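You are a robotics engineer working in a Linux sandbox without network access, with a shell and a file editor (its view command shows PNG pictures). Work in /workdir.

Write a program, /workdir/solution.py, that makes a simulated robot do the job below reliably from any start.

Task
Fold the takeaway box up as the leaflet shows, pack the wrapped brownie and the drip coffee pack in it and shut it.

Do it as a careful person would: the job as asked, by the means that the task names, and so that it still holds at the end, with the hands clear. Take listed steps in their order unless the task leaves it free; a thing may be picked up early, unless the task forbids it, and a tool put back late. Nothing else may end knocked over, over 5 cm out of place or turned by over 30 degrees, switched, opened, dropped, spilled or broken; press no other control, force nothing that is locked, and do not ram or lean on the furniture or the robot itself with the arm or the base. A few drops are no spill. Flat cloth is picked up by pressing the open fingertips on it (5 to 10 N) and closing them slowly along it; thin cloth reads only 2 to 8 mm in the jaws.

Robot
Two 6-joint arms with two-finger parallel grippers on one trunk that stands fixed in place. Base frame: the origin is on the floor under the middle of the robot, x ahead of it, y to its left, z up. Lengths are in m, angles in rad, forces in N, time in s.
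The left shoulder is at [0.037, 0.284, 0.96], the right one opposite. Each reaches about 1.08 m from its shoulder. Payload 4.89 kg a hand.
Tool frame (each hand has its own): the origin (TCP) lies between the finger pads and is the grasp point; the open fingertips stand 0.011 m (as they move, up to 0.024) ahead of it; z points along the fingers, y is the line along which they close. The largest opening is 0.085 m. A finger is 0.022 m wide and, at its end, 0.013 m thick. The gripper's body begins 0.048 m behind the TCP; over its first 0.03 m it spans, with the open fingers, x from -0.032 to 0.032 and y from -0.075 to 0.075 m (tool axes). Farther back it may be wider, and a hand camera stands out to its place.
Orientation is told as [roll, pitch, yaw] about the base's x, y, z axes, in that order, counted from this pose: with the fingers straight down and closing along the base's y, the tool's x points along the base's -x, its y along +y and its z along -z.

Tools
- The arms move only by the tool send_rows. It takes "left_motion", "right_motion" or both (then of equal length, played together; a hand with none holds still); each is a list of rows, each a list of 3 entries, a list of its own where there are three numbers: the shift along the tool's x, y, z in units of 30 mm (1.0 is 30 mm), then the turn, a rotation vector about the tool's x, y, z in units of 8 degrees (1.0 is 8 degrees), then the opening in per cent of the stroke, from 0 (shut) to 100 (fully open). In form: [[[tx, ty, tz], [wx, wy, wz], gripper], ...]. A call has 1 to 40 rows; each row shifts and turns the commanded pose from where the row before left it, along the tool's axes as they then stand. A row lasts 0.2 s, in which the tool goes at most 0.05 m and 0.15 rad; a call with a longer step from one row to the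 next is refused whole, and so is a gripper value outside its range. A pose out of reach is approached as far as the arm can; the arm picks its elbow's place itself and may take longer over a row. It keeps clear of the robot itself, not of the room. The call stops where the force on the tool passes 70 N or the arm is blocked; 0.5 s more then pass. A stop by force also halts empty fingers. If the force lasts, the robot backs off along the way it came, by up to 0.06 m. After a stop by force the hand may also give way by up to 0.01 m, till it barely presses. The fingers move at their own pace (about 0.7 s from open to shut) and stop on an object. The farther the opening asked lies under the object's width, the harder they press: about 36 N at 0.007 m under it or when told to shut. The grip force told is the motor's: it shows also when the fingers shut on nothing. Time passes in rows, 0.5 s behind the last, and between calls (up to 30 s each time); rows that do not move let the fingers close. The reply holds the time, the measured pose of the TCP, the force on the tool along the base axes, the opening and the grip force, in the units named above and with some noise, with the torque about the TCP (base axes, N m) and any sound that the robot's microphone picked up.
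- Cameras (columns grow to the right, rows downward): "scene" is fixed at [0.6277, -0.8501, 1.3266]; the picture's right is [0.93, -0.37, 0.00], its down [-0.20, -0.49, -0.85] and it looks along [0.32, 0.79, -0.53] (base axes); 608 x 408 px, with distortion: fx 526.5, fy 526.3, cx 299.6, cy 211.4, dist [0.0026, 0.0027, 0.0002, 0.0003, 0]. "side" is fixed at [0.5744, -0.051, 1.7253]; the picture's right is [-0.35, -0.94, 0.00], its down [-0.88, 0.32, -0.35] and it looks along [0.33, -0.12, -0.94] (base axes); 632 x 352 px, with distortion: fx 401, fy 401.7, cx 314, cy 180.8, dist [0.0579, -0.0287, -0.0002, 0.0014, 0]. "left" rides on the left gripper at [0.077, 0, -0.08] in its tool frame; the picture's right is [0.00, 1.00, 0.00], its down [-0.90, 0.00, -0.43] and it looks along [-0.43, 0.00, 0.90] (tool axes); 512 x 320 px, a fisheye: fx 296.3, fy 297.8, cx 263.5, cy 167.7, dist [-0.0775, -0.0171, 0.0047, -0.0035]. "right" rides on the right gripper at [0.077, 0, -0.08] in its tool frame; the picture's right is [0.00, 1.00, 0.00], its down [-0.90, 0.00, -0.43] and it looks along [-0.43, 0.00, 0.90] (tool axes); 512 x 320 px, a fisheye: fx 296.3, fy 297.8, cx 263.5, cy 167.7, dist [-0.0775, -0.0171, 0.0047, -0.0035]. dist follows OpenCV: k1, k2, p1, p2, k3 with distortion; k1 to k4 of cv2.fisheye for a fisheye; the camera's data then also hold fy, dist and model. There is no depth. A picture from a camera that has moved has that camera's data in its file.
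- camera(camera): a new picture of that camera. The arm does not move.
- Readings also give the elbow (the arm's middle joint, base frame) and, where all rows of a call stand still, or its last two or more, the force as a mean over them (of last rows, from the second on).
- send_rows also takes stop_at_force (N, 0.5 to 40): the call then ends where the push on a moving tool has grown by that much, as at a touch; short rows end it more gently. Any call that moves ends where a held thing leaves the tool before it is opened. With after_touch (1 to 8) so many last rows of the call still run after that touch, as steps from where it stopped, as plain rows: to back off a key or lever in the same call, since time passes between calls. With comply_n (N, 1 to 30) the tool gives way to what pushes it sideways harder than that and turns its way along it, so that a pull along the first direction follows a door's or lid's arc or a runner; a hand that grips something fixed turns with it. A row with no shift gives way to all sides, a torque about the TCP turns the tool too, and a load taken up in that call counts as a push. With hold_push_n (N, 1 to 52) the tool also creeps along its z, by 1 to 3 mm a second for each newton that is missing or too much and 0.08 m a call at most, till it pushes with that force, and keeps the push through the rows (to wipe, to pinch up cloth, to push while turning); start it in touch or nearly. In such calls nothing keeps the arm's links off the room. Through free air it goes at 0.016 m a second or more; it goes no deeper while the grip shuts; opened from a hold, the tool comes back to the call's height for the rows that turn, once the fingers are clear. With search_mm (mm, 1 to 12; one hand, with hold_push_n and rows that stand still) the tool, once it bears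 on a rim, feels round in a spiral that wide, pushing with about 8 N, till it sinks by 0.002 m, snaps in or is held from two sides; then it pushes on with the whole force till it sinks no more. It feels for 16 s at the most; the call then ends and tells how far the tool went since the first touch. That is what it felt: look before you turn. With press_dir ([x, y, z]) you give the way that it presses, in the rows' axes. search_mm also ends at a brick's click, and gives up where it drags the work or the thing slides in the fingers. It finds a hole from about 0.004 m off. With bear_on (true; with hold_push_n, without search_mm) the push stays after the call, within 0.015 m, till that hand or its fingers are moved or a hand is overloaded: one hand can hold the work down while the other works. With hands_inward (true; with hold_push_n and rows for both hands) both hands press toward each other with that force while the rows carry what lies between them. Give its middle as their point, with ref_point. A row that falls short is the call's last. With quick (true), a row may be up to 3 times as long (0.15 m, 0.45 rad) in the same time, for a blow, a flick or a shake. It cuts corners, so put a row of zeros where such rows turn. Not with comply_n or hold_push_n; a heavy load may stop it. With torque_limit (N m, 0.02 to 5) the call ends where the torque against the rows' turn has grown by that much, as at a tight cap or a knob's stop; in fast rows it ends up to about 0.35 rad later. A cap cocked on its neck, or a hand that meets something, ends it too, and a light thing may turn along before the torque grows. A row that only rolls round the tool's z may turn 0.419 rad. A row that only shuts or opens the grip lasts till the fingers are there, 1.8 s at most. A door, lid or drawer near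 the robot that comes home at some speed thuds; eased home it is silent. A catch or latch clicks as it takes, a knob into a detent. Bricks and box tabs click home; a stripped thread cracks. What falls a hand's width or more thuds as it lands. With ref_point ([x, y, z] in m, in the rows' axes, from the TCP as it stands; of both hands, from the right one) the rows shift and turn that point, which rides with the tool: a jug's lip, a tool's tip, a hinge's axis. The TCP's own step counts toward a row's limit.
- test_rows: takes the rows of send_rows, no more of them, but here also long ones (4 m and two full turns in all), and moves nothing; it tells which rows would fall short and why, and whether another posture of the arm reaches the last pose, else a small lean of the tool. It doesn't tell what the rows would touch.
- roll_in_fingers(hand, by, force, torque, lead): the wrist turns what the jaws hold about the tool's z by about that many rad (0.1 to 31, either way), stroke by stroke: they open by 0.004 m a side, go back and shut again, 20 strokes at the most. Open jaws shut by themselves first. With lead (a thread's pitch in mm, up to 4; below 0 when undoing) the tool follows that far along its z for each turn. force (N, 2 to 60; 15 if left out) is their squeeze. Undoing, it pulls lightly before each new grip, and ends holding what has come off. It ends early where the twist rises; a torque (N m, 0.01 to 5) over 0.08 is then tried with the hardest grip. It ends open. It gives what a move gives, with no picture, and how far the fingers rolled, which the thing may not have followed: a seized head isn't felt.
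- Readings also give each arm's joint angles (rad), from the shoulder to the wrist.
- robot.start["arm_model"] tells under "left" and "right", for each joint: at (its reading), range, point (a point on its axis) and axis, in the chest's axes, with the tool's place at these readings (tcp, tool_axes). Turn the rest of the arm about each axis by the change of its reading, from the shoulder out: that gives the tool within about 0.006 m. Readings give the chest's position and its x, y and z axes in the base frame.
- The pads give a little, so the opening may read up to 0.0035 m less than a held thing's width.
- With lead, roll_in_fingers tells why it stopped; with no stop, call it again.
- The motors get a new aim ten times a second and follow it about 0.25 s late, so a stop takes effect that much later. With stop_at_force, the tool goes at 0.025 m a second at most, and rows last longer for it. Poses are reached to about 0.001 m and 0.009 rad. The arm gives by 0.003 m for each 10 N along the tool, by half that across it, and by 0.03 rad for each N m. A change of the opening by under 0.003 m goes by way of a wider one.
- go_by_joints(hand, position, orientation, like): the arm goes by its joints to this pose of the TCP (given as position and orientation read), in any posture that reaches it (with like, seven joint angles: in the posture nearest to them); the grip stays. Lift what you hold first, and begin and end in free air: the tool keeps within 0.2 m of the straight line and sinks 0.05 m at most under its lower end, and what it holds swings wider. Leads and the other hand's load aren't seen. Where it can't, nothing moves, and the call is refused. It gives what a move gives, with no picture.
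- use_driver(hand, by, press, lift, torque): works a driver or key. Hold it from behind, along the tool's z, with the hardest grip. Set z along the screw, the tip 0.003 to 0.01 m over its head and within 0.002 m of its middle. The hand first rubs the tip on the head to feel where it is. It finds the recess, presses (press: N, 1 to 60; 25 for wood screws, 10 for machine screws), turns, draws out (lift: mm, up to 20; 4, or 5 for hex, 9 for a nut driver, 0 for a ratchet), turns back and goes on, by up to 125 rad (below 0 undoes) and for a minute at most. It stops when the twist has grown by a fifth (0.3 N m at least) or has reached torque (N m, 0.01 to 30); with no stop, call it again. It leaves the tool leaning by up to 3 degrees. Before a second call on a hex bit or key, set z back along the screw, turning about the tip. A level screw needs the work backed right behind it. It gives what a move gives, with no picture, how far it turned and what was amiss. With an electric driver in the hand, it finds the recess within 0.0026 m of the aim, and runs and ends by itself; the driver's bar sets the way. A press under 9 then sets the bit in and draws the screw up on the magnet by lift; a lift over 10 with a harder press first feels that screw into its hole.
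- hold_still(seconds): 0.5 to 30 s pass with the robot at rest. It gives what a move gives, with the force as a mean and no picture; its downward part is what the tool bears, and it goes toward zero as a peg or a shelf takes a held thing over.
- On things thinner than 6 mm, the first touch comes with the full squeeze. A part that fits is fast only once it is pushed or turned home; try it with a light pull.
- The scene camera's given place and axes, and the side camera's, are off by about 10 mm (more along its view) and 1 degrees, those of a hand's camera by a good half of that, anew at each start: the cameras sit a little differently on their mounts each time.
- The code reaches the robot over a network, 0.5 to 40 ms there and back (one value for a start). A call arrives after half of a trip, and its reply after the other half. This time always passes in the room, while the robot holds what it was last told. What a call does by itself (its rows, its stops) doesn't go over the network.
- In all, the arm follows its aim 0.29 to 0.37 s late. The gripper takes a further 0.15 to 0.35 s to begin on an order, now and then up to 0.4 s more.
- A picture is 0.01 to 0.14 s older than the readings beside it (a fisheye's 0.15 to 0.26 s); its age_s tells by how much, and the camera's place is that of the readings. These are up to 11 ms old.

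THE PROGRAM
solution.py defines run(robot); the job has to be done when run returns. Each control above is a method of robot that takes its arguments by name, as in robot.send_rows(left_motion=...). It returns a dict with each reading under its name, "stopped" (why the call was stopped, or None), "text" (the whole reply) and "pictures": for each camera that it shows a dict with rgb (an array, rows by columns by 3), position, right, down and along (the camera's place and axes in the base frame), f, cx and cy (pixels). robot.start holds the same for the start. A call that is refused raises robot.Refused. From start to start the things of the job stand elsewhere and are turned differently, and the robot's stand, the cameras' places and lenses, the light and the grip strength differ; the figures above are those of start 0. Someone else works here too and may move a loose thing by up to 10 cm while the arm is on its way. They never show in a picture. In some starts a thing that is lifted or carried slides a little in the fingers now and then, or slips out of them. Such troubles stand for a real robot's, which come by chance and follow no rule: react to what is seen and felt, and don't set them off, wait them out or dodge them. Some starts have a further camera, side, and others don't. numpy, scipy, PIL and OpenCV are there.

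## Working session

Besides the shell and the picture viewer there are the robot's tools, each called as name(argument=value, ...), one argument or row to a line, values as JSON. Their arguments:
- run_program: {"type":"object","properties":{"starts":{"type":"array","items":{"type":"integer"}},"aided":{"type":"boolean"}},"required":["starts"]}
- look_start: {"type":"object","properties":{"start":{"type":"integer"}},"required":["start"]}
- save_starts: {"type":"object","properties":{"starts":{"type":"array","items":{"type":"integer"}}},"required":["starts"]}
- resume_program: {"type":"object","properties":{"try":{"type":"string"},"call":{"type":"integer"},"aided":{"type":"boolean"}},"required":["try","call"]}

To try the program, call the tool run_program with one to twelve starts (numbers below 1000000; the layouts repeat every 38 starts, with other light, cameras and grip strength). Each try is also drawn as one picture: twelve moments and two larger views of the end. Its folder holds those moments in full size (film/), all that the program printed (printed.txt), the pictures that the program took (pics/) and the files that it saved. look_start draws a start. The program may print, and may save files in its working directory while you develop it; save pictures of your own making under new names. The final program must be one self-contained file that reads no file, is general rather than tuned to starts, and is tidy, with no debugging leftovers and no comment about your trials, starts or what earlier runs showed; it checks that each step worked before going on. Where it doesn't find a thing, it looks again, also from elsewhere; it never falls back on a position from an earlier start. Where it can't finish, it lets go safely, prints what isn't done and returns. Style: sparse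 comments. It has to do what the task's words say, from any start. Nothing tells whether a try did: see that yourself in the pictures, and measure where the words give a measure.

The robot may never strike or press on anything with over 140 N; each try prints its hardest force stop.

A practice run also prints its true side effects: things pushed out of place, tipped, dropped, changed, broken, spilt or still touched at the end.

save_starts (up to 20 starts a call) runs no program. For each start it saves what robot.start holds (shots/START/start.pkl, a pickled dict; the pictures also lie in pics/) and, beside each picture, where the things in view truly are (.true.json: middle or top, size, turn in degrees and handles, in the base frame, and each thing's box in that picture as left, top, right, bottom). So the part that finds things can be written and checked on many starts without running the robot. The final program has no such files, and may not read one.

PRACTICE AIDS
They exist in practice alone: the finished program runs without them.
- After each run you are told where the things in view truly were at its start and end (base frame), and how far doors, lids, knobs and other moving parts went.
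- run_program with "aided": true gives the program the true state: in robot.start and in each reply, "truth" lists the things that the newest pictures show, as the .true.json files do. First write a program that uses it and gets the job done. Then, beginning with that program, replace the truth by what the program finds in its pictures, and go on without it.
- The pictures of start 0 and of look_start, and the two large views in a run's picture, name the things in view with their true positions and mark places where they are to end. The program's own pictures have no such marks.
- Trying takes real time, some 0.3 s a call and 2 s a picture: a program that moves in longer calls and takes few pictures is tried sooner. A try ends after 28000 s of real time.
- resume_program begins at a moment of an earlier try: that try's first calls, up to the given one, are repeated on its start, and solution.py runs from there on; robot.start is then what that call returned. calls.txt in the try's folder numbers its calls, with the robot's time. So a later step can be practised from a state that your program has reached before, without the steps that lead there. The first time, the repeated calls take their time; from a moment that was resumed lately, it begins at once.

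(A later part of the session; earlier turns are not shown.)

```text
truly, at the end (base frame, m): takeaway box middle [0.759, -0.121, 0.749], turned -92.0 degrees; wrapped brownie middle [0.759, -0.119, 0.775], turned -92.0 degrees; takeaway box inside top [0.763, -0.121, 0.751], turned -92.0 degrees; drip coffee pack middle [0.758, -0.128, 0.759], turned -91.0 degrees; takeaway box right wall top middle [0.756, -0.206, 0.808], turned to 85.8 degrees (shut 90.0, open 0.0); takeaway box right lid wing middle [0.759, -0.197, 0.785], turned to 92.1 degrees (shut 90.0, open 0.0); takeaway box right outer wall middle [0.756, -0.209, 0.779], turned to 89.5 degrees (shut 90.0, open 0.0); takeaway box right front ear middle [0.731, -0.205, 0.777], turned to 89.3 degrees (shut 90.0, open 0.0); takeaway box right inner wall middle [0.756, -0.202, 0.78], turned to 93.4 degrees (shut 90.0, open 0.0); takeaway box right back ear middle [0.781, -0.206, 0.777], turned to 89.3 degrees (shut 90.0, open 0.0); takeaway box lid middle [0.76, -0.121, 0.806], turned to 91.5 degrees (shut 90.0, open 0.0); takeaway box tuck flap middle [0.718, -0.119, 0.779], turned to 88.0 degrees (shut 90.0, open 0.0); takeaway box front wall middle [0.715, -0.119, 0.778], turned to 89.7 degrees (shut 90.0, open 0.0); takeaway box back wall middle [0.803, -0.122, 0.779], turned to 90.7 degrees (shut 90.0, open 0.0); takeaway box left wall top middle [0.762, -0.035, 0.808], turned to 84.7 degrees (shut 90.0, open 0.0); takeaway box left front ear middle [0.737, -0.035, 0.777], turned to 89.5 degrees (shut 90.0, open 0.0)
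truly, parts that move: takeaway box right front ear turns from 90 (shut) to 0 (open) degrees: -0 at the start, -65.5 to 153.1 on the way, 89.3 at the end; takeaway box left inner wall turns from 90 (shut) to 0 (open) degrees: -0 at the start, -0 to 108.6 on the way, 94.6 at the end; takeaway box left front ear turns from 90 (shut) to 0 (open) degrees: -0 at the start, -69 to 157.1 on the way, 89.5 at the end; takeaway box left wall top turns from 90 (shut) to 0 (open) degrees: -0 at the start, -0 to 98.9 on the way, 84.7 at the end; takeaway box right inner wall turns from 90 (shut) to 0 (open) degrees: -0 at the start, -0.4 to 106.8 on the way, 93.4 at the end; takeaway box right wall top turns from 90 (shut) to 0 (open) degrees: -0 at the start, -0.2 to 99.5 on the way, 85.8 at the end; takeaway box left outer wall turns from 90 (shut) to 0 (open) degrees: 0 at the start, -0.1 to 90.5 on the way, 89.5 at the end; takeaway box right outer wall turns from 90 (shut) to 0 (open) degrees: 0 at the start, -0.1 to 90.5 on the way, 89.5 at the end
While trying to pack the coffee: the load slipped out of the fingers
   withdraw at call 431 ['<lambda>:1488', 'pack:1288', 'arrive:442', 'go:439', 'move:426', 'check_load:406']
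real 2270 sim 1050.6

start 77: the program ran to its end; ended at 1045 s after 556 calls; force stops 0; side effects: none; picture: runs/083_start77/film.png
truly, at the start (base frame, m): takeaway box middle [0.629, -0.205, 0.749], turned -45.0 degrees; wrapped brownie middle [0.475, 0.031, 0.756], turned 77.0 degrees; takeaway box inside top [0.632, -0.202, 0.751], turned -45.0 degrees; drip coffee pack middle [0.917, -0.178, 0.756], turned -150.0 degrees; takeaway box left inner wall middle [0.501, -0.077, 0.749], turned to -0.0 degrees (shut 90.0, open 0.0); takeaway box left wall top middle [0.523, -0.099, 0.749], turned to -0.0 degrees (shut 90.0, open 0.0); takeaway box left outer wall middle [0.546, -0.122, 0.749], turned to 0.0 degrees (shut 90.0, open 0.0); takeaway box left front ear middle [0.505, -0.182, 0.749], turned to -0.0 degrees (shut 90.0, open 0.0); takeaway box left back ear middle [0.606, -0.081, 0.749], turned to 0.0 degrees (shut 90.0, open 0.0); takeaway box front wall middle [0.578, -0.257, 0.749], turned to 0.0 degrees (shut 90.0, open 0.0); takeaway box right front ear middle [0.652, -0.329, 0.749], turned to -0.0 degrees (shut 90.0, open 0.0); takeaway box left lid wing middle [0.662, -0.034, 0.749], turned to 0.0 degrees (shut 90.0, open 0.0); takeaway box right outer wall middle [0.712, -0.288, 0.749], turned to 0.0 degrees (shut 90.0, open 0.0); takeaway box right wall top middle [0.735, -0.311, 0.749], turned to -0.0 degrees (shut 90.0, open 0.0); takeaway box right inner wall middle [0.757, -0.333, 0.749], turned to -0.0 degrees (shut 90.0, open 0.0); takeaway box back wall middle [0.681, -0.153, 0.749], turned to -0.0 degrees (shut 90.0, open 0.0)
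truly, at the end (base frame, m): takeaway box middle [0.564, -0.188, 0.749], turned -71.0 degrees; wrapped brownie middle [0.561, -0.181, 0.775], turned -71.0 degrees; takeaway box inside top [0.567, -0.187, 0.751], turned -71.0 degrees; drip coffee pack middle [0.567, -0.194, 0.759], turned -71.0 degrees; takeaway box right wall top middle [0.591, -0.269, 0.808], turned to 84.5 degrees (shut 90.0, open 0.0); takeaway box right lid wing middle [0.59, -0.26, 0.785], turned to 92.5 degrees (shut 90.0, open 0.0); takeaway box right outer wall middle [0.592, -0.272, 0.779], turned to 89.5 degrees (shut 90.0, open 0.0); takeaway box right front ear middle [0.567, -0.277, 0.777], turned to 89.3 degrees (shut 90.0, open 0.0); takeaway box right inner wall middle [0.59, -0.265, 0.78], turned to 94.8 degrees (shut 90.0, open 0.0); takeaway box right back ear middle [0.615, -0.261, 0.776], turned to 89.3 degrees (shut 90.0, open 0.0); takeaway box lid middle [0.564, -0.188, 0.805], turned to 91.8 degrees (shut 90.0, open 0.0); takeaway box front wall middle [0.522, -0.203, 0.778], turned to 89.2 degrees (shut 90.0, open 0.0); takeaway box tuck flap middle [0.525, -0.202, 0.777], turned to 87.7 degrees (shut 90.0, open 0.0); takeaway box back wall middle [0.605, -0.174, 0.779], turned to 91.2 degrees (shut 90.0, open 0.0); takeaway box left front ear middle [0.512, -0.116, 0.777], turned to 89.5 degrees (shut 90.0, open 0.0); takeaway box left wall top middle [0.536, -0.108, 0.808], turned to 82.9 degrees (shut 90.0, open 0.0)
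truly, parts that move: takeaway box left inner wall turns from 90 (shut) to 0 (open) degrees: -0 at the start, -0.1 to 108.6 on the way, 96.4 at the end; takeaway box left wall top turns from 90 (shut) to 0 (open) degrees: -0 at the start, -0 to 98.1 on the way, 82.9 at the end; takeaway box left outer wall turns from 90 (shut) to 0 (open) degrees: 0 at the start, -0.1 to 90.5 on the way, 89.6 at the end; takeaway box left front ear turns from 90 (shut) to 0 (open) degrees: -0 at the start, -71.7 to 154.8 on the way, 89.5 at the end; takeaway box left back ear turns from 90 (shut) to 0 (open) degrees: 0 at the start, -78.8 to 151.7 on the way, 89.3 at the end; takeaway box front wall turns from 90 (shut) to 0 (open) degrees: 0 at the start, 0 to 158.9 on the way, 89.2 at the end; takeaway box right front ear turns from 90 (shut) to 0 (open) degrees: -0 at the start, -65.6 to 154 on the way, 89.3 at the end; takeaway box left lid wing turns from 90 (shut) to 0 (open) degrees: 0 at the start, 0 to 155.7 on the way, 92.2 at the end
real 2286 sim 1044.8

start 80: the program ran to its end; ended at 1203 s after 615 calls; force stops 0; side effects: none; picture: runs/083_start80/film.png
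truly, at the start (base frame, m): takeaway box middle [0.7, -0.134, 0.749], turned -45.0 degrees; wrapped brownie middle [0.652, 0.172, 0.756], turned 13.0 degrees; takeaway box inside top [0.703, -0.132, 0.751], turned -45.0 degrees; drip coffee pack middle [0.974, -0.125, 0.756], turned 54.0 degrees; takeaway box right front ear middle [0.723, -0.258, 0.749], turned to -0.0 degrees (shut 90.0, open 0.0); takeaway box front wall middle [0.649, -0.186, 0.749], turned to 0.0 degrees (shut 90.0, open 0.0); takeaway box left inner wall middle [0.572, -0.006, 0.749], turned to -0.0 degrees (shut 90.0, open 0.0); takeaway box right outer wall middle [0.783, -0.218, 0.749], turned to 0.0 degrees (shut 90.0, open 0.0); takeaway box right wall top middle [0.806, -0.24, 0.749], turned to -0.0 degrees (shut 90.0, open 0.0); takeaway box right inner wall middle [0.828, -0.263, 0.749], turned to -0.0 degrees (shut 90.0, open 0.0); takeaway box left wall top middle [0.594, -0.029, 0.749], turned to -0.0 degrees (shut 90.0, open 0.0); takeaway box left front ear middle [0.576, -0.112, 0.749], turned to -0.0 degrees (shut 90.0, open 0.0); takeaway box left outer wall middle [0.617, -0.051, 0.749], turned to 0.0 degrees (shut 90.0, open 0.0); takeaway box right back ear middle [0.824, -0.157, 0.749], turned to 0.0 degrees (shut 90.0, open 0.0); takeaway box left back ear middle [0.677, -0.011, 0.749], turned to 0.0 degrees (shut 90.0, open 0.0); takeaway box back wall middle [0.752, -0.083, 0.749], turned to -0.0 degrees (shut 90.0, open 0.0)
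truly, at the end (base frame, m): takeaway box middle [0.595, -0.075, 0.749], turned -65.0 degrees; wrapped brownie middle [0.595, -0.077, 0.775], turned -65.0 degrees; takeaway box inside top [0.599, -0.074, 0.751], turned -65.0 degrees; drip coffee pack middle [0.598, -0.082, 0.759], turned 115.0 degrees; takeaway box right wall top middle [0.631, -0.153, 0.808], turned to 87.2 degrees (shut 90.0, open 0.0); takeaway box right lid wing middle [0.628, -0.144, 0.785], turned to 92.0 degrees (shut 90.0, open 0.0); takeaway box right outer wall middle [0.632, -0.156, 0.779], turned to 89.5 degrees (shut 90.0, open 0.0); takeaway box right front ear middle [0.608, -0.163, 0.777], turned to 89.3 degrees (shut 90.0, open 0.0); takeaway box right inner wall middle [0.629, -0.149, 0.78], turned to 92.1 degrees (shut 90.0, open 0.0); takeaway box right back ear middle [0.653, -0.142, 0.776], turned to 89.3 degrees (shut 90.0, open 0.0); takeaway box lid middle [0.595, -0.075, 0.806], turned to 90.5 degrees (shut 90.0, open 0.0); takeaway box tuck flap middle [0.557, -0.093, 0.779], turned to 89.1 degrees (shut 90.0, open 0.0); takeaway box front wall middle [0.555, -0.094, 0.778], turned to 89.1 degrees (shut 90.0, open 0.0); takeaway box back wall middle [0.635, -0.057, 0.779], turned to 91.3 degrees (shut 90.0, open 0.0); takeaway box left front ear middle [0.536, -0.009, 0.777], turned to 89.4 degrees (shut 90.0, open 0.0); takeaway box left wall top middle [0.56, 0.002, 0.808], turned to 84.6 degrees (shut 90.0, open 0.0)
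truly, parts that move: takeaway box right front ear turns from 90 (shut) to 0 (open) degrees: -0 at the start, -68.2 to 156.5 on the way, 89.3 at the end; takeaway box front wall turns from 90 (shut) to 0 (open) degrees: 0 at the start, 0 to 159 on the way, 89.1 at the end; takeaway box left inner wall turns from 90 (shut) to 0 (open) degrees: -0 at the start, -0 to 110.1 on the way, 94.6 at the end; takeaway box right outer wall turns from 90 (shut) to 0 (open) degrees: 0 at the start, 0 to 90.5 on the way, 89.5 at the end; takeaway box right wall top turns from 90 (shut) to 0 (open) degrees: -0 at the start, -0.5 to 98.9 on the way, 87.2 at the end; takeaway box right inner wall turns from 90 (shut) to 0 (open) degrees: -0 at the start, -0.7 to 105.5 on the way, 92.1 at the end; takeaway box left wall top turns from 90 (shut) to 0 (open) degrees: -0 at the start, -0.2 to 98.9 on the way, 84.6 at the end; takeaway box left front ear turns from 90 (shut) to 0 (open) degrees: -0 at the start, -71.9 to 153.4 on the way, 89.4 at the end
While trying to raise the front wall: a fold does not stand as it should
   withdraw at call 149 ['confirm:823']
While trying to raise the left side: a fold does not stand as it should
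   withdraw at call 360 ['confirm:823']
While trying to pack the brownie: the load slipped out of the fingers
   withdraw at call 531 ['<lambda>:1489', 'pack:1288', 'arrive:442', 'go:439', 'move:426', 'check_load:406']
real 2620 sim 1202.9

start 38: the program ran to its end; ended at 238 s after 144 calls; force stops 0; side effects: none; picture: runs/083_start38/film.png
truly, at the start (base frame, m): takeaway box middle [0.798, -0.142, 0.749], turned -90.0 degrees; wrapped brownie middle [0.897, 0.13, 0.756], turned -33.0 degrees; takeaway box inside top [0.802, -0.142, 0.751], turned -90.0 degrees; drip coffee pack middle [0.986, -0.415, 0.756], turned 157.0 degrees; takeaway box right inner wall middle [0.799, -0.323, 0.749], turned to -0.0 degrees (shut 90.0, open 0.0); takeaway box right wall top middle [0.799, -0.292, 0.749], turned to -0.0 degrees (shut 90.0, open 0.0); takeaway box right front ear middle [0.727, -0.246, 0.749], turned to -0.0 degrees (shut 90.0, open 0.0); takeaway box right outer wall middle [0.799, -0.259, 0.749], turned to 0.0 degrees (shut 90.0, open 0.0); takeaway box right back ear middle [0.87, -0.245, 0.749], turned to 0.0 degrees (shut 90.0, open 0.0); takeaway box front wall middle [0.726, -0.142, 0.749], turned to 0.0 degrees (shut 90.0, open 0.0); takeaway box right lid wing middle [0.942, -0.239, 0.749], turned to 0.0 degrees (shut 90.0, open 0.0); takeaway box back wall middle [0.872, -0.142, 0.749], turned to -0.0 degrees (shut 90.0, open 0.0); box board middle [0.883, -0.141, 0.744], turned -90.0 degrees
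truly, at the end (base frame, m): takeaway box middle [0.753, -0.181, 0.749], turned -103.0 degrees; wrapped brownie middle [0.896, 0.129, 0.756], turned -33.0 degrees; takeaway box inside top [0.756, -0.181, 0.751], turned -103.0 degrees; drip coffee pack middle [0.986, -0.415, 0.756], turned 157.0 degrees; takeaway box right inner wall middle [0.71, -0.357, 0.75], turned to 0.1 degrees (shut 90.0, open 0.0); takeaway box right wall top middle [0.718, -0.326, 0.75], turned to -0.1 degrees (shut 90.0, open 0.0); takeaway box left front ear middle [0.707, -0.063, 0.75], turned to 0.1 degrees (shut 90.0, open 0.0); takeaway box left inner wall middle [0.795, -0.004, 0.75], turned to -0.3 degrees (shut 90.0, open 0.0); takeaway box right outer wall middle [0.725, -0.295, 0.75], turned to 0.1 degrees (shut 90.0, open 0.0); takeaway box left wall top middle [0.787, -0.035, 0.75], turned to -0.2 degrees (shut 90.0, open 0.0); takeaway box right front ear middle [0.659, -0.265, 0.75], turned to 0.2 degrees (shut 90.0, open 0.0); takeaway box left outer wall middle [0.78, -0.066, 0.75], turned to 0.3 degrees (shut 90.0, open 0.0); takeaway box right back ear middle [0.797, -0.298, 0.755], turned to 0.1 degrees (shut 90.0, open 0.0); takeaway box right lid wing middle [0.856, -0.306, 0.791], turned to -0.2 degrees (shut 90.0, open 0.0); takeaway box front wall middle [0.682, -0.164, 0.75], turned to 0.2 degrees (shut 90.0, open 0.0); takeaway box left back ear middle [0.846, -0.096, 0.755], turned to -0.0 degrees (shut 90.0, open 0.0)
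truly, parts that move: takeaway box right inner wall turns from 90 (shut) to 0 (open) degrees: -0 at the start, -0.2 to 0.1 on the way, 0.1 at the end; takeaway box right wall top turns from 90 (shut) to 0 (open) degrees: -0 at the start, -0.2 to -0 on the way, -0.1 at the end; takeaway box right front ear turns from 90 (shut) to 0 (open) degrees: -0 at the start, -0 to 0.2 on the way, 0.2 at the end; takeaway box right outer wall turns from 90 (shut) to 0 (open) degrees: 0 at the start, 0 to 0.3 on the way, 0.1 at the end; takeaway box right back ear turns from 90 (shut) to 0 (open) degrees: 0 at the start, 0 to 0.2 on the way, 0.1 at the end; takeaway box front wall turns from 90 (shut) to 0 (open) degrees: 0 at the start, 0 to 0.2 on the way, 0.2 at the end; takeaway box right lid wing turns from 90 (shut) to 0 (open) degrees: 0 at the start, -0.2 to 13.9 on the way, -0.2 at the end; takeaway box back wall turns from 90 (shut) to 0 (open) degrees: -0 at the start, -0 to 10.8 on the way, 10.8 at the end
While trying to raise the back wall: a pose is out of reach
   withdraw at call 59 ['raise_back:971', 'arrive:442', 'go:439', 'move:435']
While trying to raise the back wall: a pose is out of reach
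   withdraw at call 76 ['raise_back:971', 'arrive:442', 'go:439', 'move:435']
While trying to raise the back wall: a pose is out of reach
   withdraw at call 117 ['raise_back:972', 'go:439', 'move:435']
While trying to raise the back wall: a pose is out of reach
   withdraw at call 136 ['raise_back:972', 'go:439', 'move:435']
FAILED at call 143 Failed('gave up') []
real 515 sim 237.9

start 40: the program ran to its end; ended at 943 s after 480 calls; force stops 0; side effects: none; picture: runs/083_start40/film.png
truly, at the start (base frame, m): takeaway box middle [0.75, -0.04, 0.749], turned -90.0 degrees; wrapped brownie middle [0.855, 0.251, 0.756], turned 109.0 degrees; takeaway box inside top [0.754, -0.04, 0.751], turned -90.0 degrees; drip coffee pack middle [0.904, -0.25, 0.756], turned -167.0 degrees; takeaway box left inner wall middle [0.75, 0.141, 0.749], turned to -0.0 degrees (shut 90.0, open 0.0); takeaway box left front ear middle [0.679, 0.064, 0.749], turned to -0.0 degrees (shut 90.0, open 0.0); takeaway box left wall top middle [0.75, 0.11, 0.749], turned to -0.0 degrees (shut 90.0, open 0.0); takeaway box left outer wall middle [0.75, 0.078, 0.749], turned to 0.0 degrees (shut 90.0, open 0.0); takeaway box right front ear middle [0.679, -0.144, 0.749], turned to -0.0 degrees (shut 90.0, open 0.0); takeaway box right inner wall middle [0.75, -0.221, 0.749], turned to -0.0 degrees (shut 90.0, open 0.0); takeaway box left back ear middle [0.821, 0.064, 0.749], turned to 0.0 degrees (shut 90.0, open 0.0); takeaway box right wall top middle [0.75, -0.19, 0.749], turned to -0.0 degrees (shut 90.0, open 0.0); takeaway box front wall middle [0.677, -0.04, 0.749], turned to 0.0 degrees (shut 90.0, open 0.0); takeaway box right outer wall middle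 [0.75, -0.158, 0.749], turned to 0.0 degrees (shut 90.0, open 0.0); takeaway box left lid wing middle [0.894, 0.058, 0.749], turned to 0.0 degrees (shut 90.0, open 0.0); takeaway box back wall middle [0.823, -0.04, 0.749], turned to -0.0 degrees (shut 90.0, open 0.0)
truly, at the end (base frame, m): takeaway box middle [0.695, -0.045, 0.749], turned -87.0 degrees; wrapped brownie middle [0.695, -0.042, 0.775], turned 93.0 degrees; takeaway box inside top [0.699, -0.045, 0.751], turned -87.0 degrees; drip coffee pack middle [0.696, -0.053, 0.759], turned -88.0 degrees; takeaway box right wall top middle [0.7, -0.13, 0.808], turned to 84.8 degrees (shut 90.0, open 0.0); takeaway box right lid wing middle [0.703, -0.121, 0.785], turned to 93.0 degrees (shut 90.0, open 0.0); takeaway box right outer wall middle [0.7, -0.134, 0.779], turned to 89.5 degrees (shut 90.0, open 0.0); takeaway box right inner wall middle [0.699, -0.126, 0.78], turned to 94.4 degrees (shut 90.0, open 0.0); takeaway box right front ear middle [0.675, -0.132, 0.776], turned to 89.3 degrees (shut 90.0, open 0.0); takeaway box right back ear middle [0.725, -0.129, 0.777], turned to 89.3 degrees (shut 90.0, open 0.0); takeaway box lid middle [0.697, -0.045, 0.805], turned to 93.5 degrees (shut 90.0, open 0.0); takeaway box front wall middle [0.652, -0.048, 0.778], turned to 91.2 degrees (shut 90.0, open 0.0); takeaway box tuck flap middle [0.655, -0.047, 0.778], turned to 85.9 degrees (shut 90.0, open 0.0); takeaway box back wall middle [0.739, -0.043, 0.779], turned to 89.4 degrees (shut 90.0, open 0.0); takeaway box left wall top middle [0.69, 0.04, 0.808], turned to 85.0 degrees (shut 90.0, open 0.0); takeaway box left front ear middle [0.666, 0.038, 0.776], turned to 89.3 degrees (shut 90.0, open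 0.0)
truly, parts that move: takeaway box left inner wall turns from 90 (shut) to 0 (open) degrees: -0 at the start, -0 to 107.8 on the way, 94.2 at the end; takeaway box left front ear turns from 90 (shut) to 0 (open) degrees: -0 at the start, -72.6 to 151.8 on the way, 89.3 at the end; takeaway box left wall top turns from 90 (shut) to 0 (open) degrees: -0 at the start, -0 to 98.6 on the way, 85 at the end; takeaway box left outer wall turns from 90 (shut) to 0 (open) degrees: 0 at the start, -0.1 to 90.5 on the way, 89.5 at the end; takeaway box right front ear turns from 90 (shut) to 0 (open) degrees: -0 at the start, -68.4 to 152.8 on the way, 89.3 at the end; takeaway box right inner wall turns from 90 (shut) to 0 (open) degrees: -0 at the start, -0.1 to 107.9 on the way, 94.4 at the end; takeaway box left back ear turns from 90 (shut) to 0 (open) degrees: 0 at the start, -77.6 to 151.5 on the way, 89.3 at the end; takeaway box right wall top turns from 90 (shut) to 0 (open) degrees: -0 at the start, -0.1 to 99.2 on the way, 84.8 at the end
While trying to lift the lid: a fold does not stand as it should
   withdraw at call 60 ['confirm:823']
real 2163 sim 942.6

start 64: the program ran to its end; ended at 896 s after 427 calls; force stops 0; side effects: none; picture: runs/083_start64/film.png
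truly, at the start (base frame, m): takeaway box middle [0.74, 0.063, 0.749], turned -91.0 degrees; wrapped brownie middle [0.9, 0.287, 0.756], turned 39.0 degrees; takeaway box inside top [0.744, 0.063, 0.751], turned -91.0 degrees; drip coffee pack middle [0.887, -0.214, 0.756], turned -82.0 degrees; takeaway box right front ear middle [0.668, -0.04, 0.749], turned to -0.0 degrees (shut 90.0, open 0.0); takeaway box left front ear middle [0.67, 0.167, 0.749], turned to -0.0 degrees (shut 90.0, open 0.0); takeaway box right inner wall middle [0.739, -0.118, 0.749], turned to -0.0 degrees (shut 90.0, open 0.0); takeaway box right wall top middle [0.739, -0.087, 0.749], turned to -0.0 degrees (shut 90.0, open 0.0); takeaway box right outer wall middle [0.739, -0.055, 0.749], turned to 0.0 degrees (shut 90.0, open 0.0); takeaway box front wall middle [0.668, 0.064, 0.749], turned to 0.0 degrees (shut 90.0, open 0.0); takeaway box left wall top middle [0.742, 0.213, 0.749], turned to -0.0 degrees (shut 90.0, open 0.0); takeaway box left inner wall middle [0.742, 0.244, 0.749], turned to -0.0 degrees (shut 90.0, open 0.0); takeaway box left outer wall middle [0.741, 0.18, 0.749], turned to 0.0 degrees (shut 90.0, open 0.0); takeaway box right back ear middle [0.811, -0.042, 0.749], turned to 0.0 degrees (shut 90.0, open 0.0)
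truly, at the end (base frame, m): takeaway box middle [0.696, 0.042, 0.749], turned -86.0 degrees; wrapped brownie middle [0.694, 0.05, 0.775], turned -87.0 degrees; takeaway box inside top [0.7, 0.042, 0.751], turned -86.0 degrees; drip coffee pack middle [0.695, 0.031, 0.759], turned -87.0 degrees; takeaway box right wall top middle [0.701, -0.043, 0.808], turned to 82.6 degrees (shut 90.0, open 0.0); takeaway box right lid wing middle [0.704, -0.034, 0.785], turned to 92.4 degrees (shut 90.0, open 0.0); takeaway box right outer wall middle [0.702, -0.047, 0.779], turned to 89.6 degrees (shut 90.0, open 0.0); takeaway box right front ear middle [0.676, -0.045, 0.777], turned to 89.3 degrees (shut 90.0, open 0.0); takeaway box right inner wall middle [0.701, -0.04, 0.78], turned to 96.7 degrees (shut 90.0, open 0.0); takeaway box right back ear middle [0.726, -0.042, 0.777], turned to 89.3 degrees (shut 90.0, open 0.0); takeaway box lid middle [0.697, 0.042, 0.805], turned to 92.7 degrees (shut 90.0, open 0.0); takeaway box front wall middle [0.652, 0.039, 0.778], turned to 90.1 degrees (shut 90.0, open 0.0); takeaway box tuck flap middle [0.655, 0.039, 0.777], turned to 86.8 degrees (shut 90.0, open 0.0); takeaway box back wall middle [0.74, 0.044, 0.779], turned to 90.4 degrees (shut 90.0, open 0.0); takeaway box left wall top middle [0.691, 0.127, 0.808], turned to 82.8 degrees (shut 90.0, open 0.0); takeaway box left front ear middle [0.666, 0.125, 0.777], turned to 89.3 degrees (shut 90.0, open 0.0)
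truly, parts that move: takeaway box right front ear turns from 90 (shut) to 0 (open) degrees: -0 at the start, -68.3 to 154.2 on the way, 89.3 at the end; takeaway box left front ear turns from 90 (shut) to 0 (open) degrees: -0 at the start, -70.5 to 153.2 on the way, 89.3 at the end; takeaway box right inner wall turns from 90 (shut) to 0 (open) degrees: -0 at the start, -0.3 to 109.2 on the way, 96.7 at the end; takeaway box right wall top turns from 90 (shut) to 0 (open) degrees: -0 at the start, -0.2 to 99.2 on the way, 82.6 at the end; takeaway box right outer wall turns from 90 (shut) to 0 (open) degrees: 0 at the start, -0.1 to 90.5 on the way, 89.6 at the end; takeaway box front wall turns from 90 (shut) to 0 (open) degrees: 0 at the start, 0 to 158.5 on the way, 90.1 at the end; takeaway box left wall top turns from 90 (shut) to 0 (open) degrees: -0 at the start, -0 to 98.1 on the way, 82.8 at the end; takeaway box left inner wall turns from 90 (shut) to 0 (open) degrees: -0 at the start, -0 to 102.8 on the way, 96.5 at the end
real 2007 sim 895.9

start 66: the program ran to its end; ended at 905 s after 438 calls; force stops 0; side effects: none; picture: runs/083_start66/film.png
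truly, at the start (base frame, m): takeaway box middle [0.719, 0.041, 0.749], turned -91.0 degrees; wrapped brownie middle [0.904, 0.273, 0.756], turned 32.0 degrees; takeaway box inside top [0.723, 0.041, 0.751], turned -91.0 degrees; drip coffee pack middle [0.886, -0.198, 0.756], turned -60.0 degrees; takeaway box right inner wall middle [0.715, -0.14, 0.749], turned to -0.0 degrees (shut 90.0, open 0.0); takeaway box left front ear middle [0.65, 0.146, 0.749], turned to -0.0 degrees (shut 90.0, open 0.0); takeaway box right wall top middle [0.716, -0.109, 0.749], turned to -0.0 degrees (shut 90.0, open 0.0); takeaway box left inner wall middle [0.723, 0.222, 0.749], turned to -0.0 degrees (shut 90.0, open 0.0); takeaway box left wall top middle [0.722, 0.191, 0.749], turned to -0.0 degrees (shut 90.0, open 0.0); takeaway box right front ear middle [0.646, -0.061, 0.749], turned to -0.0 degrees (shut 90.0, open 0.0); takeaway box left outer wall middle [0.721, 0.158, 0.749], turned to 0.0 degrees (shut 90.0, open 0.0); takeaway box right outer wall middle [0.717, -0.076, 0.749], turned to 0.0 degrees (shut 90.0, open 0.0); takeaway box front wall middle [0.646, 0.043, 0.749], turned to 0.0 degrees (shut 90.0, open 0.0); takeaway box left back ear middle [0.792, 0.143, 0.749], turned to 0.0 degrees (shut 90.0, open 0.0); takeaway box right back ear middle [0.788, -0.064, 0.749], turned to 0.0 degrees (shut 90.0, open 0.0); takeaway box back wall middle [0.792, 0.039, 0.749], turned to -0.0 degrees (shut 90.0, open 0.0)
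truly, at the end (base frame, m): takeaway box middle [0.706, 0.039, 0.749], turned -86.0 degrees; wrapped brownie middle [0.705, 0.047, 0.775], turned -87.0 degrees; takeaway box inside top [0.71, 0.039, 0.751], turned -86.0 degrees; drip coffee pack middle [0.707, 0.027, 0.759], turned 94.0 degrees; takeaway box right wall top middle [0.711, -0.047, 0.808], turned to 84.0 degrees (shut 90.0, open 0.0); takeaway box right lid wing middle [0.714, -0.037, 0.785], turned to 93.4 degrees (shut 90.0, open 0.0); takeaway box right outer wall middle [0.712, -0.05, 0.779], turned to 89.5 degrees (shut 90.0, open 0.0); takeaway box right inner wall middle [0.711, -0.043, 0.78], turned to 95.2 degrees (shut 90.0, open 0.0); takeaway box right front ear middle [0.686, -0.048, 0.777], turned to 89.3 degrees (shut 90.0, open 0.0); takeaway box right back ear middle [0.736, -0.045, 0.777], turned to 89.3 degrees (shut 90.0, open 0.0); takeaway box lid middle [0.707, 0.039, 0.805], turned to 92.7 degrees (shut 90.0, open 0.0); takeaway box front wall middle [0.662, 0.036, 0.778], turned to 90.1 degrees (shut 90.0, open 0.0); takeaway box tuck flap middle [0.665, 0.036, 0.777], turned to 86.8 degrees (shut 90.0, open 0.0); takeaway box back wall middle [0.75, 0.041, 0.779], turned to 90.4 degrees (shut 90.0, open 0.0); takeaway box left wall top middle [0.701, 0.124, 0.808], turned to 83.9 degrees (shut 90.0, open 0.0); takeaway box left front ear middle [0.676, 0.122, 0.777], turned to 89.3 degrees (shut 90.0, open 0.0)
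truly, parts that move: takeaway box right inner wall turns from 90 (shut) to 0 (open) degrees: -0 at the start, -0 to 107.9 on the way, 95.2 at the end; takeaway box left front ear turns from 90 (shut) to 0 (open) degrees: -0 at the start, -71.8 to 153.2 on the way, 89.3 at the end; takeaway box right wall top turns from 90 (shut) to 0 (open) degrees: -0 at the start, -0 to 98.3 on the way, 84 at the end; takeaway box left inner wall turns from 90 (shut) to 0 (open) degrees: -0 at the start, -0 to 107.7 on the way, 95.3 at the end; takeaway box left wall top turns from 90 (shut) to 0 (open) degrees: -0 at the start, -0 to 98.4 on the way, 83.9 at the end; takeaway box right front ear turns from 90 (shut) to 0 (open) degrees: -0 at the start, -67.9 to 154.1 on the way, 89.3 at the end; takeaway box left outer wall turns from 90 (shut) to 0 (open) degrees: 0 at the start, -0.1 to 90.5 on the way, 89.5 at the end; takeaway box right outer wall turns from 90 (shut) to 0 (open) degrees: 0 at the start, -0.1 to 90.5 on the way, 89.5 at the end
real 2056 sim 904.6
```

```bash
cd /workdir; cat lg.sh; cat runs/083_start50/report.txt | cut -c1-230; ./lg.sh 083_start50 85 140 'front|back|lid'
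```

```text
#!/bin/bash
# lg.sh run from to [keys regex]
python3 - "$@" <<'P'
import sys,re,glob
run,a,b=sys.argv[1],int(sys.argv[2]),int(sys.argv[3]); keys=sys.argv[4] if len(sys.argv)>4 else 'NONE'
for l in open(glob.glob(f'/workdir/runs/{run}*/log.txt')[0] if not glob.glob(f'/workdir/runs/{run}/log.txt') else f'/workdir/runs/{run}/log.txt'):
    if not a<=int(l.split()[0])<=b: continue
    l=re.sub(r' [lr] p=\S* h=\S* g=\S* (F=\S*)',r' o\1',l.rstrip())
    l=re.sub(r'(t=\d+ )((?:grip|touch|lift|push|bear|go|roll|pinch|dwell):\d+<)*([a-z_<>]*:\d+)\S*',r'\1\3',l)
    l=re.sub(r' ((?:[a-zA-Z]+=-?\d+,)*[a-zA-Z]+=-?\d+)(?= |$)',lambda m:' '+','.join(x for x in m.group(1).split(',') if re.match(f'(t|{keys})=',x)),l)
    print(re.sub(r'; the commanded pose.*','',l)[:210])
P
== 0 find the blank (call 0)
#12 spot coffee by survey: True [-3, 0, 0]
#12 spot brownie by survey: True [0, 1, -3]
#12 t=23 survey at 742,-39,1 err [-0.4, -0.7, 0.1, -0.5] cof[-3, 0, 0] bro[0, 1, -3] 
table {'x': 617, 'y': -39, 'z': 748, 'yaw': 0} mounts [2.8, -2.3, 10.9, 0.6, -0.3, -0.0, 0.3, -4.1, -0.3, -3.6, 0.4, -0.4, 0.0, -0.1] ['coffee', 'brownie']
== 1 lift the lid (call 12)
#12 shove (1, 'brownie')
#17 spot brownie by seek: True [0, 0, 2]
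#26 spot brownie by seek: True [-2, 2, 3]
#26 carry [[742, -39, 1], [699, -79, -2]]
#33 t=62 look 0.88 at 742,-38,1 err [-0.4, -0.3, 0.1, -0.4] cof[-3, 0, 0] bro[-2, 2, 3] 
#48 t=83 look 0.84 at 698,-80,-2 err [-0.5, 0.3, 0.1, -0.2] cof[-3, 0, 0] bro[-2, 2, 3] 
#55 t=96 look 0.80 at 697,-80,-2 err [-0.5, 0.5, 0.1, -0.2] cof[-3, 0, 0] bro[-2, 2, 3] 
#72 t=124 look 0.77 at 696,-80,-2 err [-1.0, -0.1, -0.0, 0.5] cof[-2, 0, 0] bro[-2, 3, 3] back=25/26 lid=35/34
== 2 raise the back wall (call 72)
#84 t=159 look 0.71 at 697,-81,-3 err [0.4, 0.2, -0.0, -0.7] cof[-3, 0, 0] bro[-1, 3, 3] back=81/80 lid=-43/-43 eBL=-40/-44 eBR=-40/-44
== 3 raise the front wall (call 84)
#93 t=173 look 0.70 at 695,-80,-2 err [-0.7, -0.6, -0.0, -0.4] cof[-3, 0, 0] bro[-2, 3, 3] back=81/80 lid=-43/-43 eBL=-40/-44 eBR=-40/-44
#115 t=217 look 0.53 at 696,-80,-2 err [-1.0, 0.0, -0.1, -0.0] cof[-3, 0, 0] bro[-2, 3, 3] front=37/0 back=81/80 lid=-43/-43 eFL=-40/0 eBL=-40/-44 eFR=-40/? eBR=-40/-44
While trying to raise the front wall: a fold does not stand as it should
   withdraw at call 115 ['confirm:823']
#123 t=229 look 0.69 at 693,-79,-2 err [-0.4, 0.2, -0.1, -0.3] cof[-3, 0, 0] bro[-2, 3, 3] front=40/? back=81/80 lid=-43/-43 eFL=-40/0 eBL=-40/? eFR=-10/0 eBR=-40/-44
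#131 t=242 look 0.60 at 693,-80,-2 err [-0.7, -0.8, -0.1, -0.3] cof[-3, 0, 0] bro[-2, 3, 3] front=40/0 back=81/80 lid=-43/-43 eFL=-40/0 eBL=-40/-44 eFR=-10/? eBR=-40/-44
#140 t=272 look 0.55 at 694,-79,-2 err [-0.1, -0.4, -0.2, -0.3] cof[-3, 0, 0] bro[-2, 3, 3] front=39/0 back=81/80 lid=-43/-43 eFL=-40/0 eBL=-40/-44 eFR=-40/? eBR=-40/-44
While trying to raise the front wall: a fold does not stand as it should
   withdraw at call 140 ['confirm:823']
#148 t=284 look 0.67 at 692,-79,-2 err [-0.0, 0.5, -0.2, -0.2] cof[-3, 0, 0] bro[-2, 3, 3] front=39/? back=81/80 lid=-43/-43 eFL=-40/0 eBL=-40/? eFR=-11/0 eBR=-40/-44
#155 t=296 look 0.61 at 693,-79,-2 err [-0.2, 0.2, -0.2, -0.2] cof[-3, 0, 0] bro[-2, 3, 3] front=39/0 back=81/80 lid=-43/-43 eFL=-40/0 eBL=-40/-44 eFR=-11/? eBR=-40/-44
#164 t=326 look 0.55 at 692,-79,-2 err [-0.5, -0.8, -0.0, -0.2] cof[-3, 0, 0] bro[-2, 3, 3] front=40/0 back=81/80 lid=-43/-43 eFL=-40/0 eBL=-40/-44 eFR=-40/? eBR=-40/-44
While trying to raise the front wall: a fold does not stand as it should
   withdraw at call 164 ['confirm:823']
#172 t=337 look 0.66 at 690,-78,-2 err [-0.5, -0.6, -0.0, 0.0] cof[-3, 0, 0] bro[-2, 3, 3] front=41/? back=81/80 lid=-43/-44 eFL=-40/0 eBL=-40/? eFR=-8/0 eBR=-40/-44
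#179 t=350 look 0.61 at 691,-78,-2 err [-0.6, -0.2, -0.0, 0.0] cof[-3, 0, 0] bro[-2, 3, 3] front=41/0 back=81/80 lid=-43/-44 eFL=-40/0 eBL=-40/-44 eFR=-8/? eBR=-40/-44
#188 t=379 look 0.55 at 691,-78,-2 err [-0.7, 0.1, -0.1, 0.0] cof[-3, 0, 0] bro[-2, 3, 3] front=42/0 back=81/80 lid=-43/-44 eFL=-40/0 eBL=-40/-44 eFR=-40/? eBR=-40/-44
While trying to raise the front wall: a fold does not stand as it should
   withdraw at call 188 ['confirm:823']
FAILED at call 194 Failed('gave up') []
real 870 sim 387.4
85 t=161 let_go:480 l* p=[-29,-18,18] h=2.4 g=85.6/1.0 F=[2,-2,4] oF=[-1,0,0] back=80,lid=-43
86 t=163 let_go:481 l* p=[-66,-19,80] h=64.7 g=85.4/0.1 F=[0,0,0] oF=[0,0,1] back=80,lid=-43
87 t=166 press:899 l* p=[25,70,22] h=10.6 g=85.4/0.0 F=[0,-1,0] oF=[0,-1,0] back=80,lid=-43
88 t=166 press:899 l* p=[25,70,22] h=10.8 g=85.4/0.0 F=[0,1,0] oF=[0,0,0] back=80,lid=-43
89 t=168 press:900 l* p=[26,70,14] h=2.7 g=85.4/0.1 F=[-1,1,1] oF=[0,0,0] back=80,lid=-43 stopped in row 5 (left hand): the force on the tool changed by as much as was asked
90 t=170 press:903 l* p=[26,70,13] h=1.9 g=85.4/1.5 F=[-11,4,39] oF=[0,0,0] back=80,lid=-43
91 t=172 relax:464 l* p=[26,70,13] h=1.9 g=85.4/1.5 F=[-1,1,39] oF=[0,1,0] back=80,lid=-43
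92 t=173 look:805 oF=[0,1,39] r* p=[-28,-149,193] h=156.8 g=85.4/0.1 F=[0,1,1] back=80,lid=-43
94 t=175 raise_front:985 oF=[1,0,38] r* p=[-122,-139,144] h=119.6 g=0.0/30.7 F=[0,0,0] back=80,lid=-43
95 t=177 lift_edge:930 oF=[-1,0,39] r* p=[-122,-51,56] h=32.5 g=0.0/30.3 F=[0,0,0] back=80,lid=-43
96 t=178 lift_edge:932 oF=[-1,0,39] r* p=[-123,-51,29] h=5.5 g=0.0/30.4 F=[-1,0,-1] back=80,lid=-43
97 t=179 lift_edge:932 oF=[-1,1,39] r* p=[-122,-50,31] h=7.2 g=0.0/30.0 F=[-1,0,0] back=80,lid=-43
98 t=180 lift_edge:933 oF=[-1,0,39] r* p=[-118,-51,24] h=0.4 g=0.0/30.6 F=[0,1,0] back=80,lid=-43
99 t=182 lift_edge:936 oF=[1,1,38] r* p=[-112,-50,24] h=0.1 g=0.0/28.4 F=[-3,-1,-1] back=80,lid=-43
100 t=183 lift_edge:936 oF=[0,0,39] r* p=[-112,-50,24] h=0.0 g=0.0/28.2 F=[-9,-2,0] back=80,lid=-43
101 t=184 lift_edge:936 oF=[3,1,38] r* p=[-111,-51,24] h=-0.3 g=0.0/28.2 F=[-13,-4,2] back=80,lid=-43
102 t=184 lift_edge:939 oF=[2,0,39] r* p=[-110,-51,24] h=0.2 g=0.0/27.8 F=[-13,-6,0] back=80,lid=-43
103 t=185 lift_edge:939 oF=[2,2,40] r* p=[-110,-51,30] h=5.6 g=0.0/28.4 F=[-8,-4,-1] front=6,back=80,lid=-43
104 t=186 lift_edge:939 oF=[3,0,40] r* p=[-109,-51,34] h=10.1 g=0.0/27.9 F=[-10,-4,-1] front=10,back=80,lid=-43
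105 t=187 lift_edge:939 oF=[3,2,39] r* p=[-108,-50,40] h=15.7 g=0.0/28.3 F=[-8,-3,-2] front=15,back=80,lid=-43
106 t=188 lift_edge:943 oF=[2,1,40] r* p=[-98,-49,59] h=35.1 g=0.0/31.0 F=[0,-1,-1] back=80,lid=-43
107 t=190 raise_front:988 oF=[2,1,40] r* p=[-126,-49,30] h=3.4 g=0.0/30.8 F=[0,0,1] back=80,lid=-43
108 t=193 raise_front:989 oF=[3,0,40] r* p=[-110,-50,40] h=15.3 g=0.0/30.4 F=[0,0,0] back=80,lid=-43
109 t=196 raise_front:992 oF=[2,1,40] r* p=[-15,-58,51] h=24.1 g=0.0/30.9 F=[0,0,0] back=80
110 t=198 raise_front:993 oF=[3,1,39] r* p=[-10,-58,37] h=10.1 g=0.0/30.6 F=[0,-1,0] back=80
111 t=206 raise_front:994 oF=[2,0,40] oF=[0,1,0] back=80
112 t=209 raise_front:995 oF=[1,1,40] r* p=[-85,-51,59] h=33.9 g=0.0/30.2 F=[0,1,1] back=80,lid=-43
113 t=215 raise_front:997 oF=[2,0,40] r* p=[-19,-66,111] h=86.7 g=0.0/30.2 F=[0,0,0] back=80,lid=-43
114 t=217 look:805 oF=[1,1,40] r* p=[-29,-149,193] h=157.5 g=85.5/0.0 F=[0,0,0] back=80,lid=-43
117 t=220 park:752 oF=[2,0,41] r* p=[-79,-274,179] h=167.7 g=85.5/0.1 F=[0,0,0] back=80,lid=-43
118 t=221 let_go:480 l* p=[25,69,14] h=2.7 g=85.7/0.5 F=[2,0,4] oF=[-1,0,0] back=80,lid=-43
119 t=222 let_go:481 l* p=[25,71,89] h=77.6 g=85.2/0.0 F=[1,0,0] oF=[0,0,0] lid=-43,back=80
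120 t=224 withdraw:871 l* p=[24,132,159] h=148.3 g=85.2/0.1 F=[0,0,0] oF=[0,0,0] lid=-43,back=80
121 t=226 park:752 l* p=[-105,266,177] h=165.4 g=85.2/0.1 F=[0,0,1] oF=[-1,0,0] 
122 t=229 look:805 oF=[0,0,0] r* p=[-27,-148,193] h=157.4 g=85.5/0.1 F=[1,1,0] lid=-43,back=80
124 t=233 press:899 l* p=[27,70,24] h=12.5 g=85.2/0.0 F=[0,-1,0] oF=[0,1,0] back=80,lid=-43
125 t=234 press:899 l* p=[26,70,23] h=12.1 g=85.2/0.0 F=[-1,0,0] oF=[0,0,0] back=80,lid=-43
126 t=235 press:900 l* p=[27,70,14] h=2.7 g=85.2/0.1 F=[0,1,2] oF=[0,0,0] back=80,lid=-43 stopped in row 6 (left hand): the force on the tool changed by as much as was asked
127 t=238 press:903 l* p=[27,69,13] h=1.9 g=86.2/1.0 F=[-10,4,42] oF=[1,-1,0] back=80,lid=-43
128 t=239 relax:464 l* p=[27,69,13] h=2.0 g=85.6/1.5 F=[3,2,40] oF=[0,0,0] back=80,lid=-43
129 t=240 relax:464 l* p=[27,69,13] h=2.0 g=86.0/1.8 F=[-1,2,40] oF=[1,1,0] back=80,lid=-43
130 t=242 look:805 oF=[-1,1,40] r* p=[-27,-148,194] h=157.9 g=85.5/0.0 F=[0,1,0] back=80,lid=-43
132 t=245 raise_front:985 oF=[0,1,39] r* p=[-123,-141,144] h=120.2 g=0.0/30.9 F=[0,0,1] back=80,lid=-43
133 t=247 raise_front:991 oF=[-1,0,39] r* p=[-128,-48,37] h=12.2 g=0.0/30.8 F=[0,-1,0] back=80,lid=-43
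134 t=251 raise_front:992 oF=[-1,2,40] r* p=[-17,-57,50] h=23.1 g=0.0/31.4 F=[-1,1,0] back=80
135 t=253 raise_front:993 oF=[0,1,40] r* p=[-9,-58,35] h=8.2 g=0.0/30.4 F=[0,0,-1] back=80
136 t=262 raise_front:994 oF=[-1,1,39] oF=[1,-1,0] back=80
137 t=264 raise_front:995 oF=[0,0,40] r* p=[-87,-51,58] h=32.4 g=0.0/30.5 F=[-1,0,0] back=80,lid=-43
138 t=270 raise_front:997 oF=[0,1,40] r* p=[-21,-66,113] h=87.9 g=0.0/31.1 F=[1,1,0] back=80,lid=-43
139 t=272 look:805 oF=[0,0,39] r* p=[-27,-150,194] h=158.1 g=85.0/0.0 F=[0,0,0] back=80,lid=-43
```

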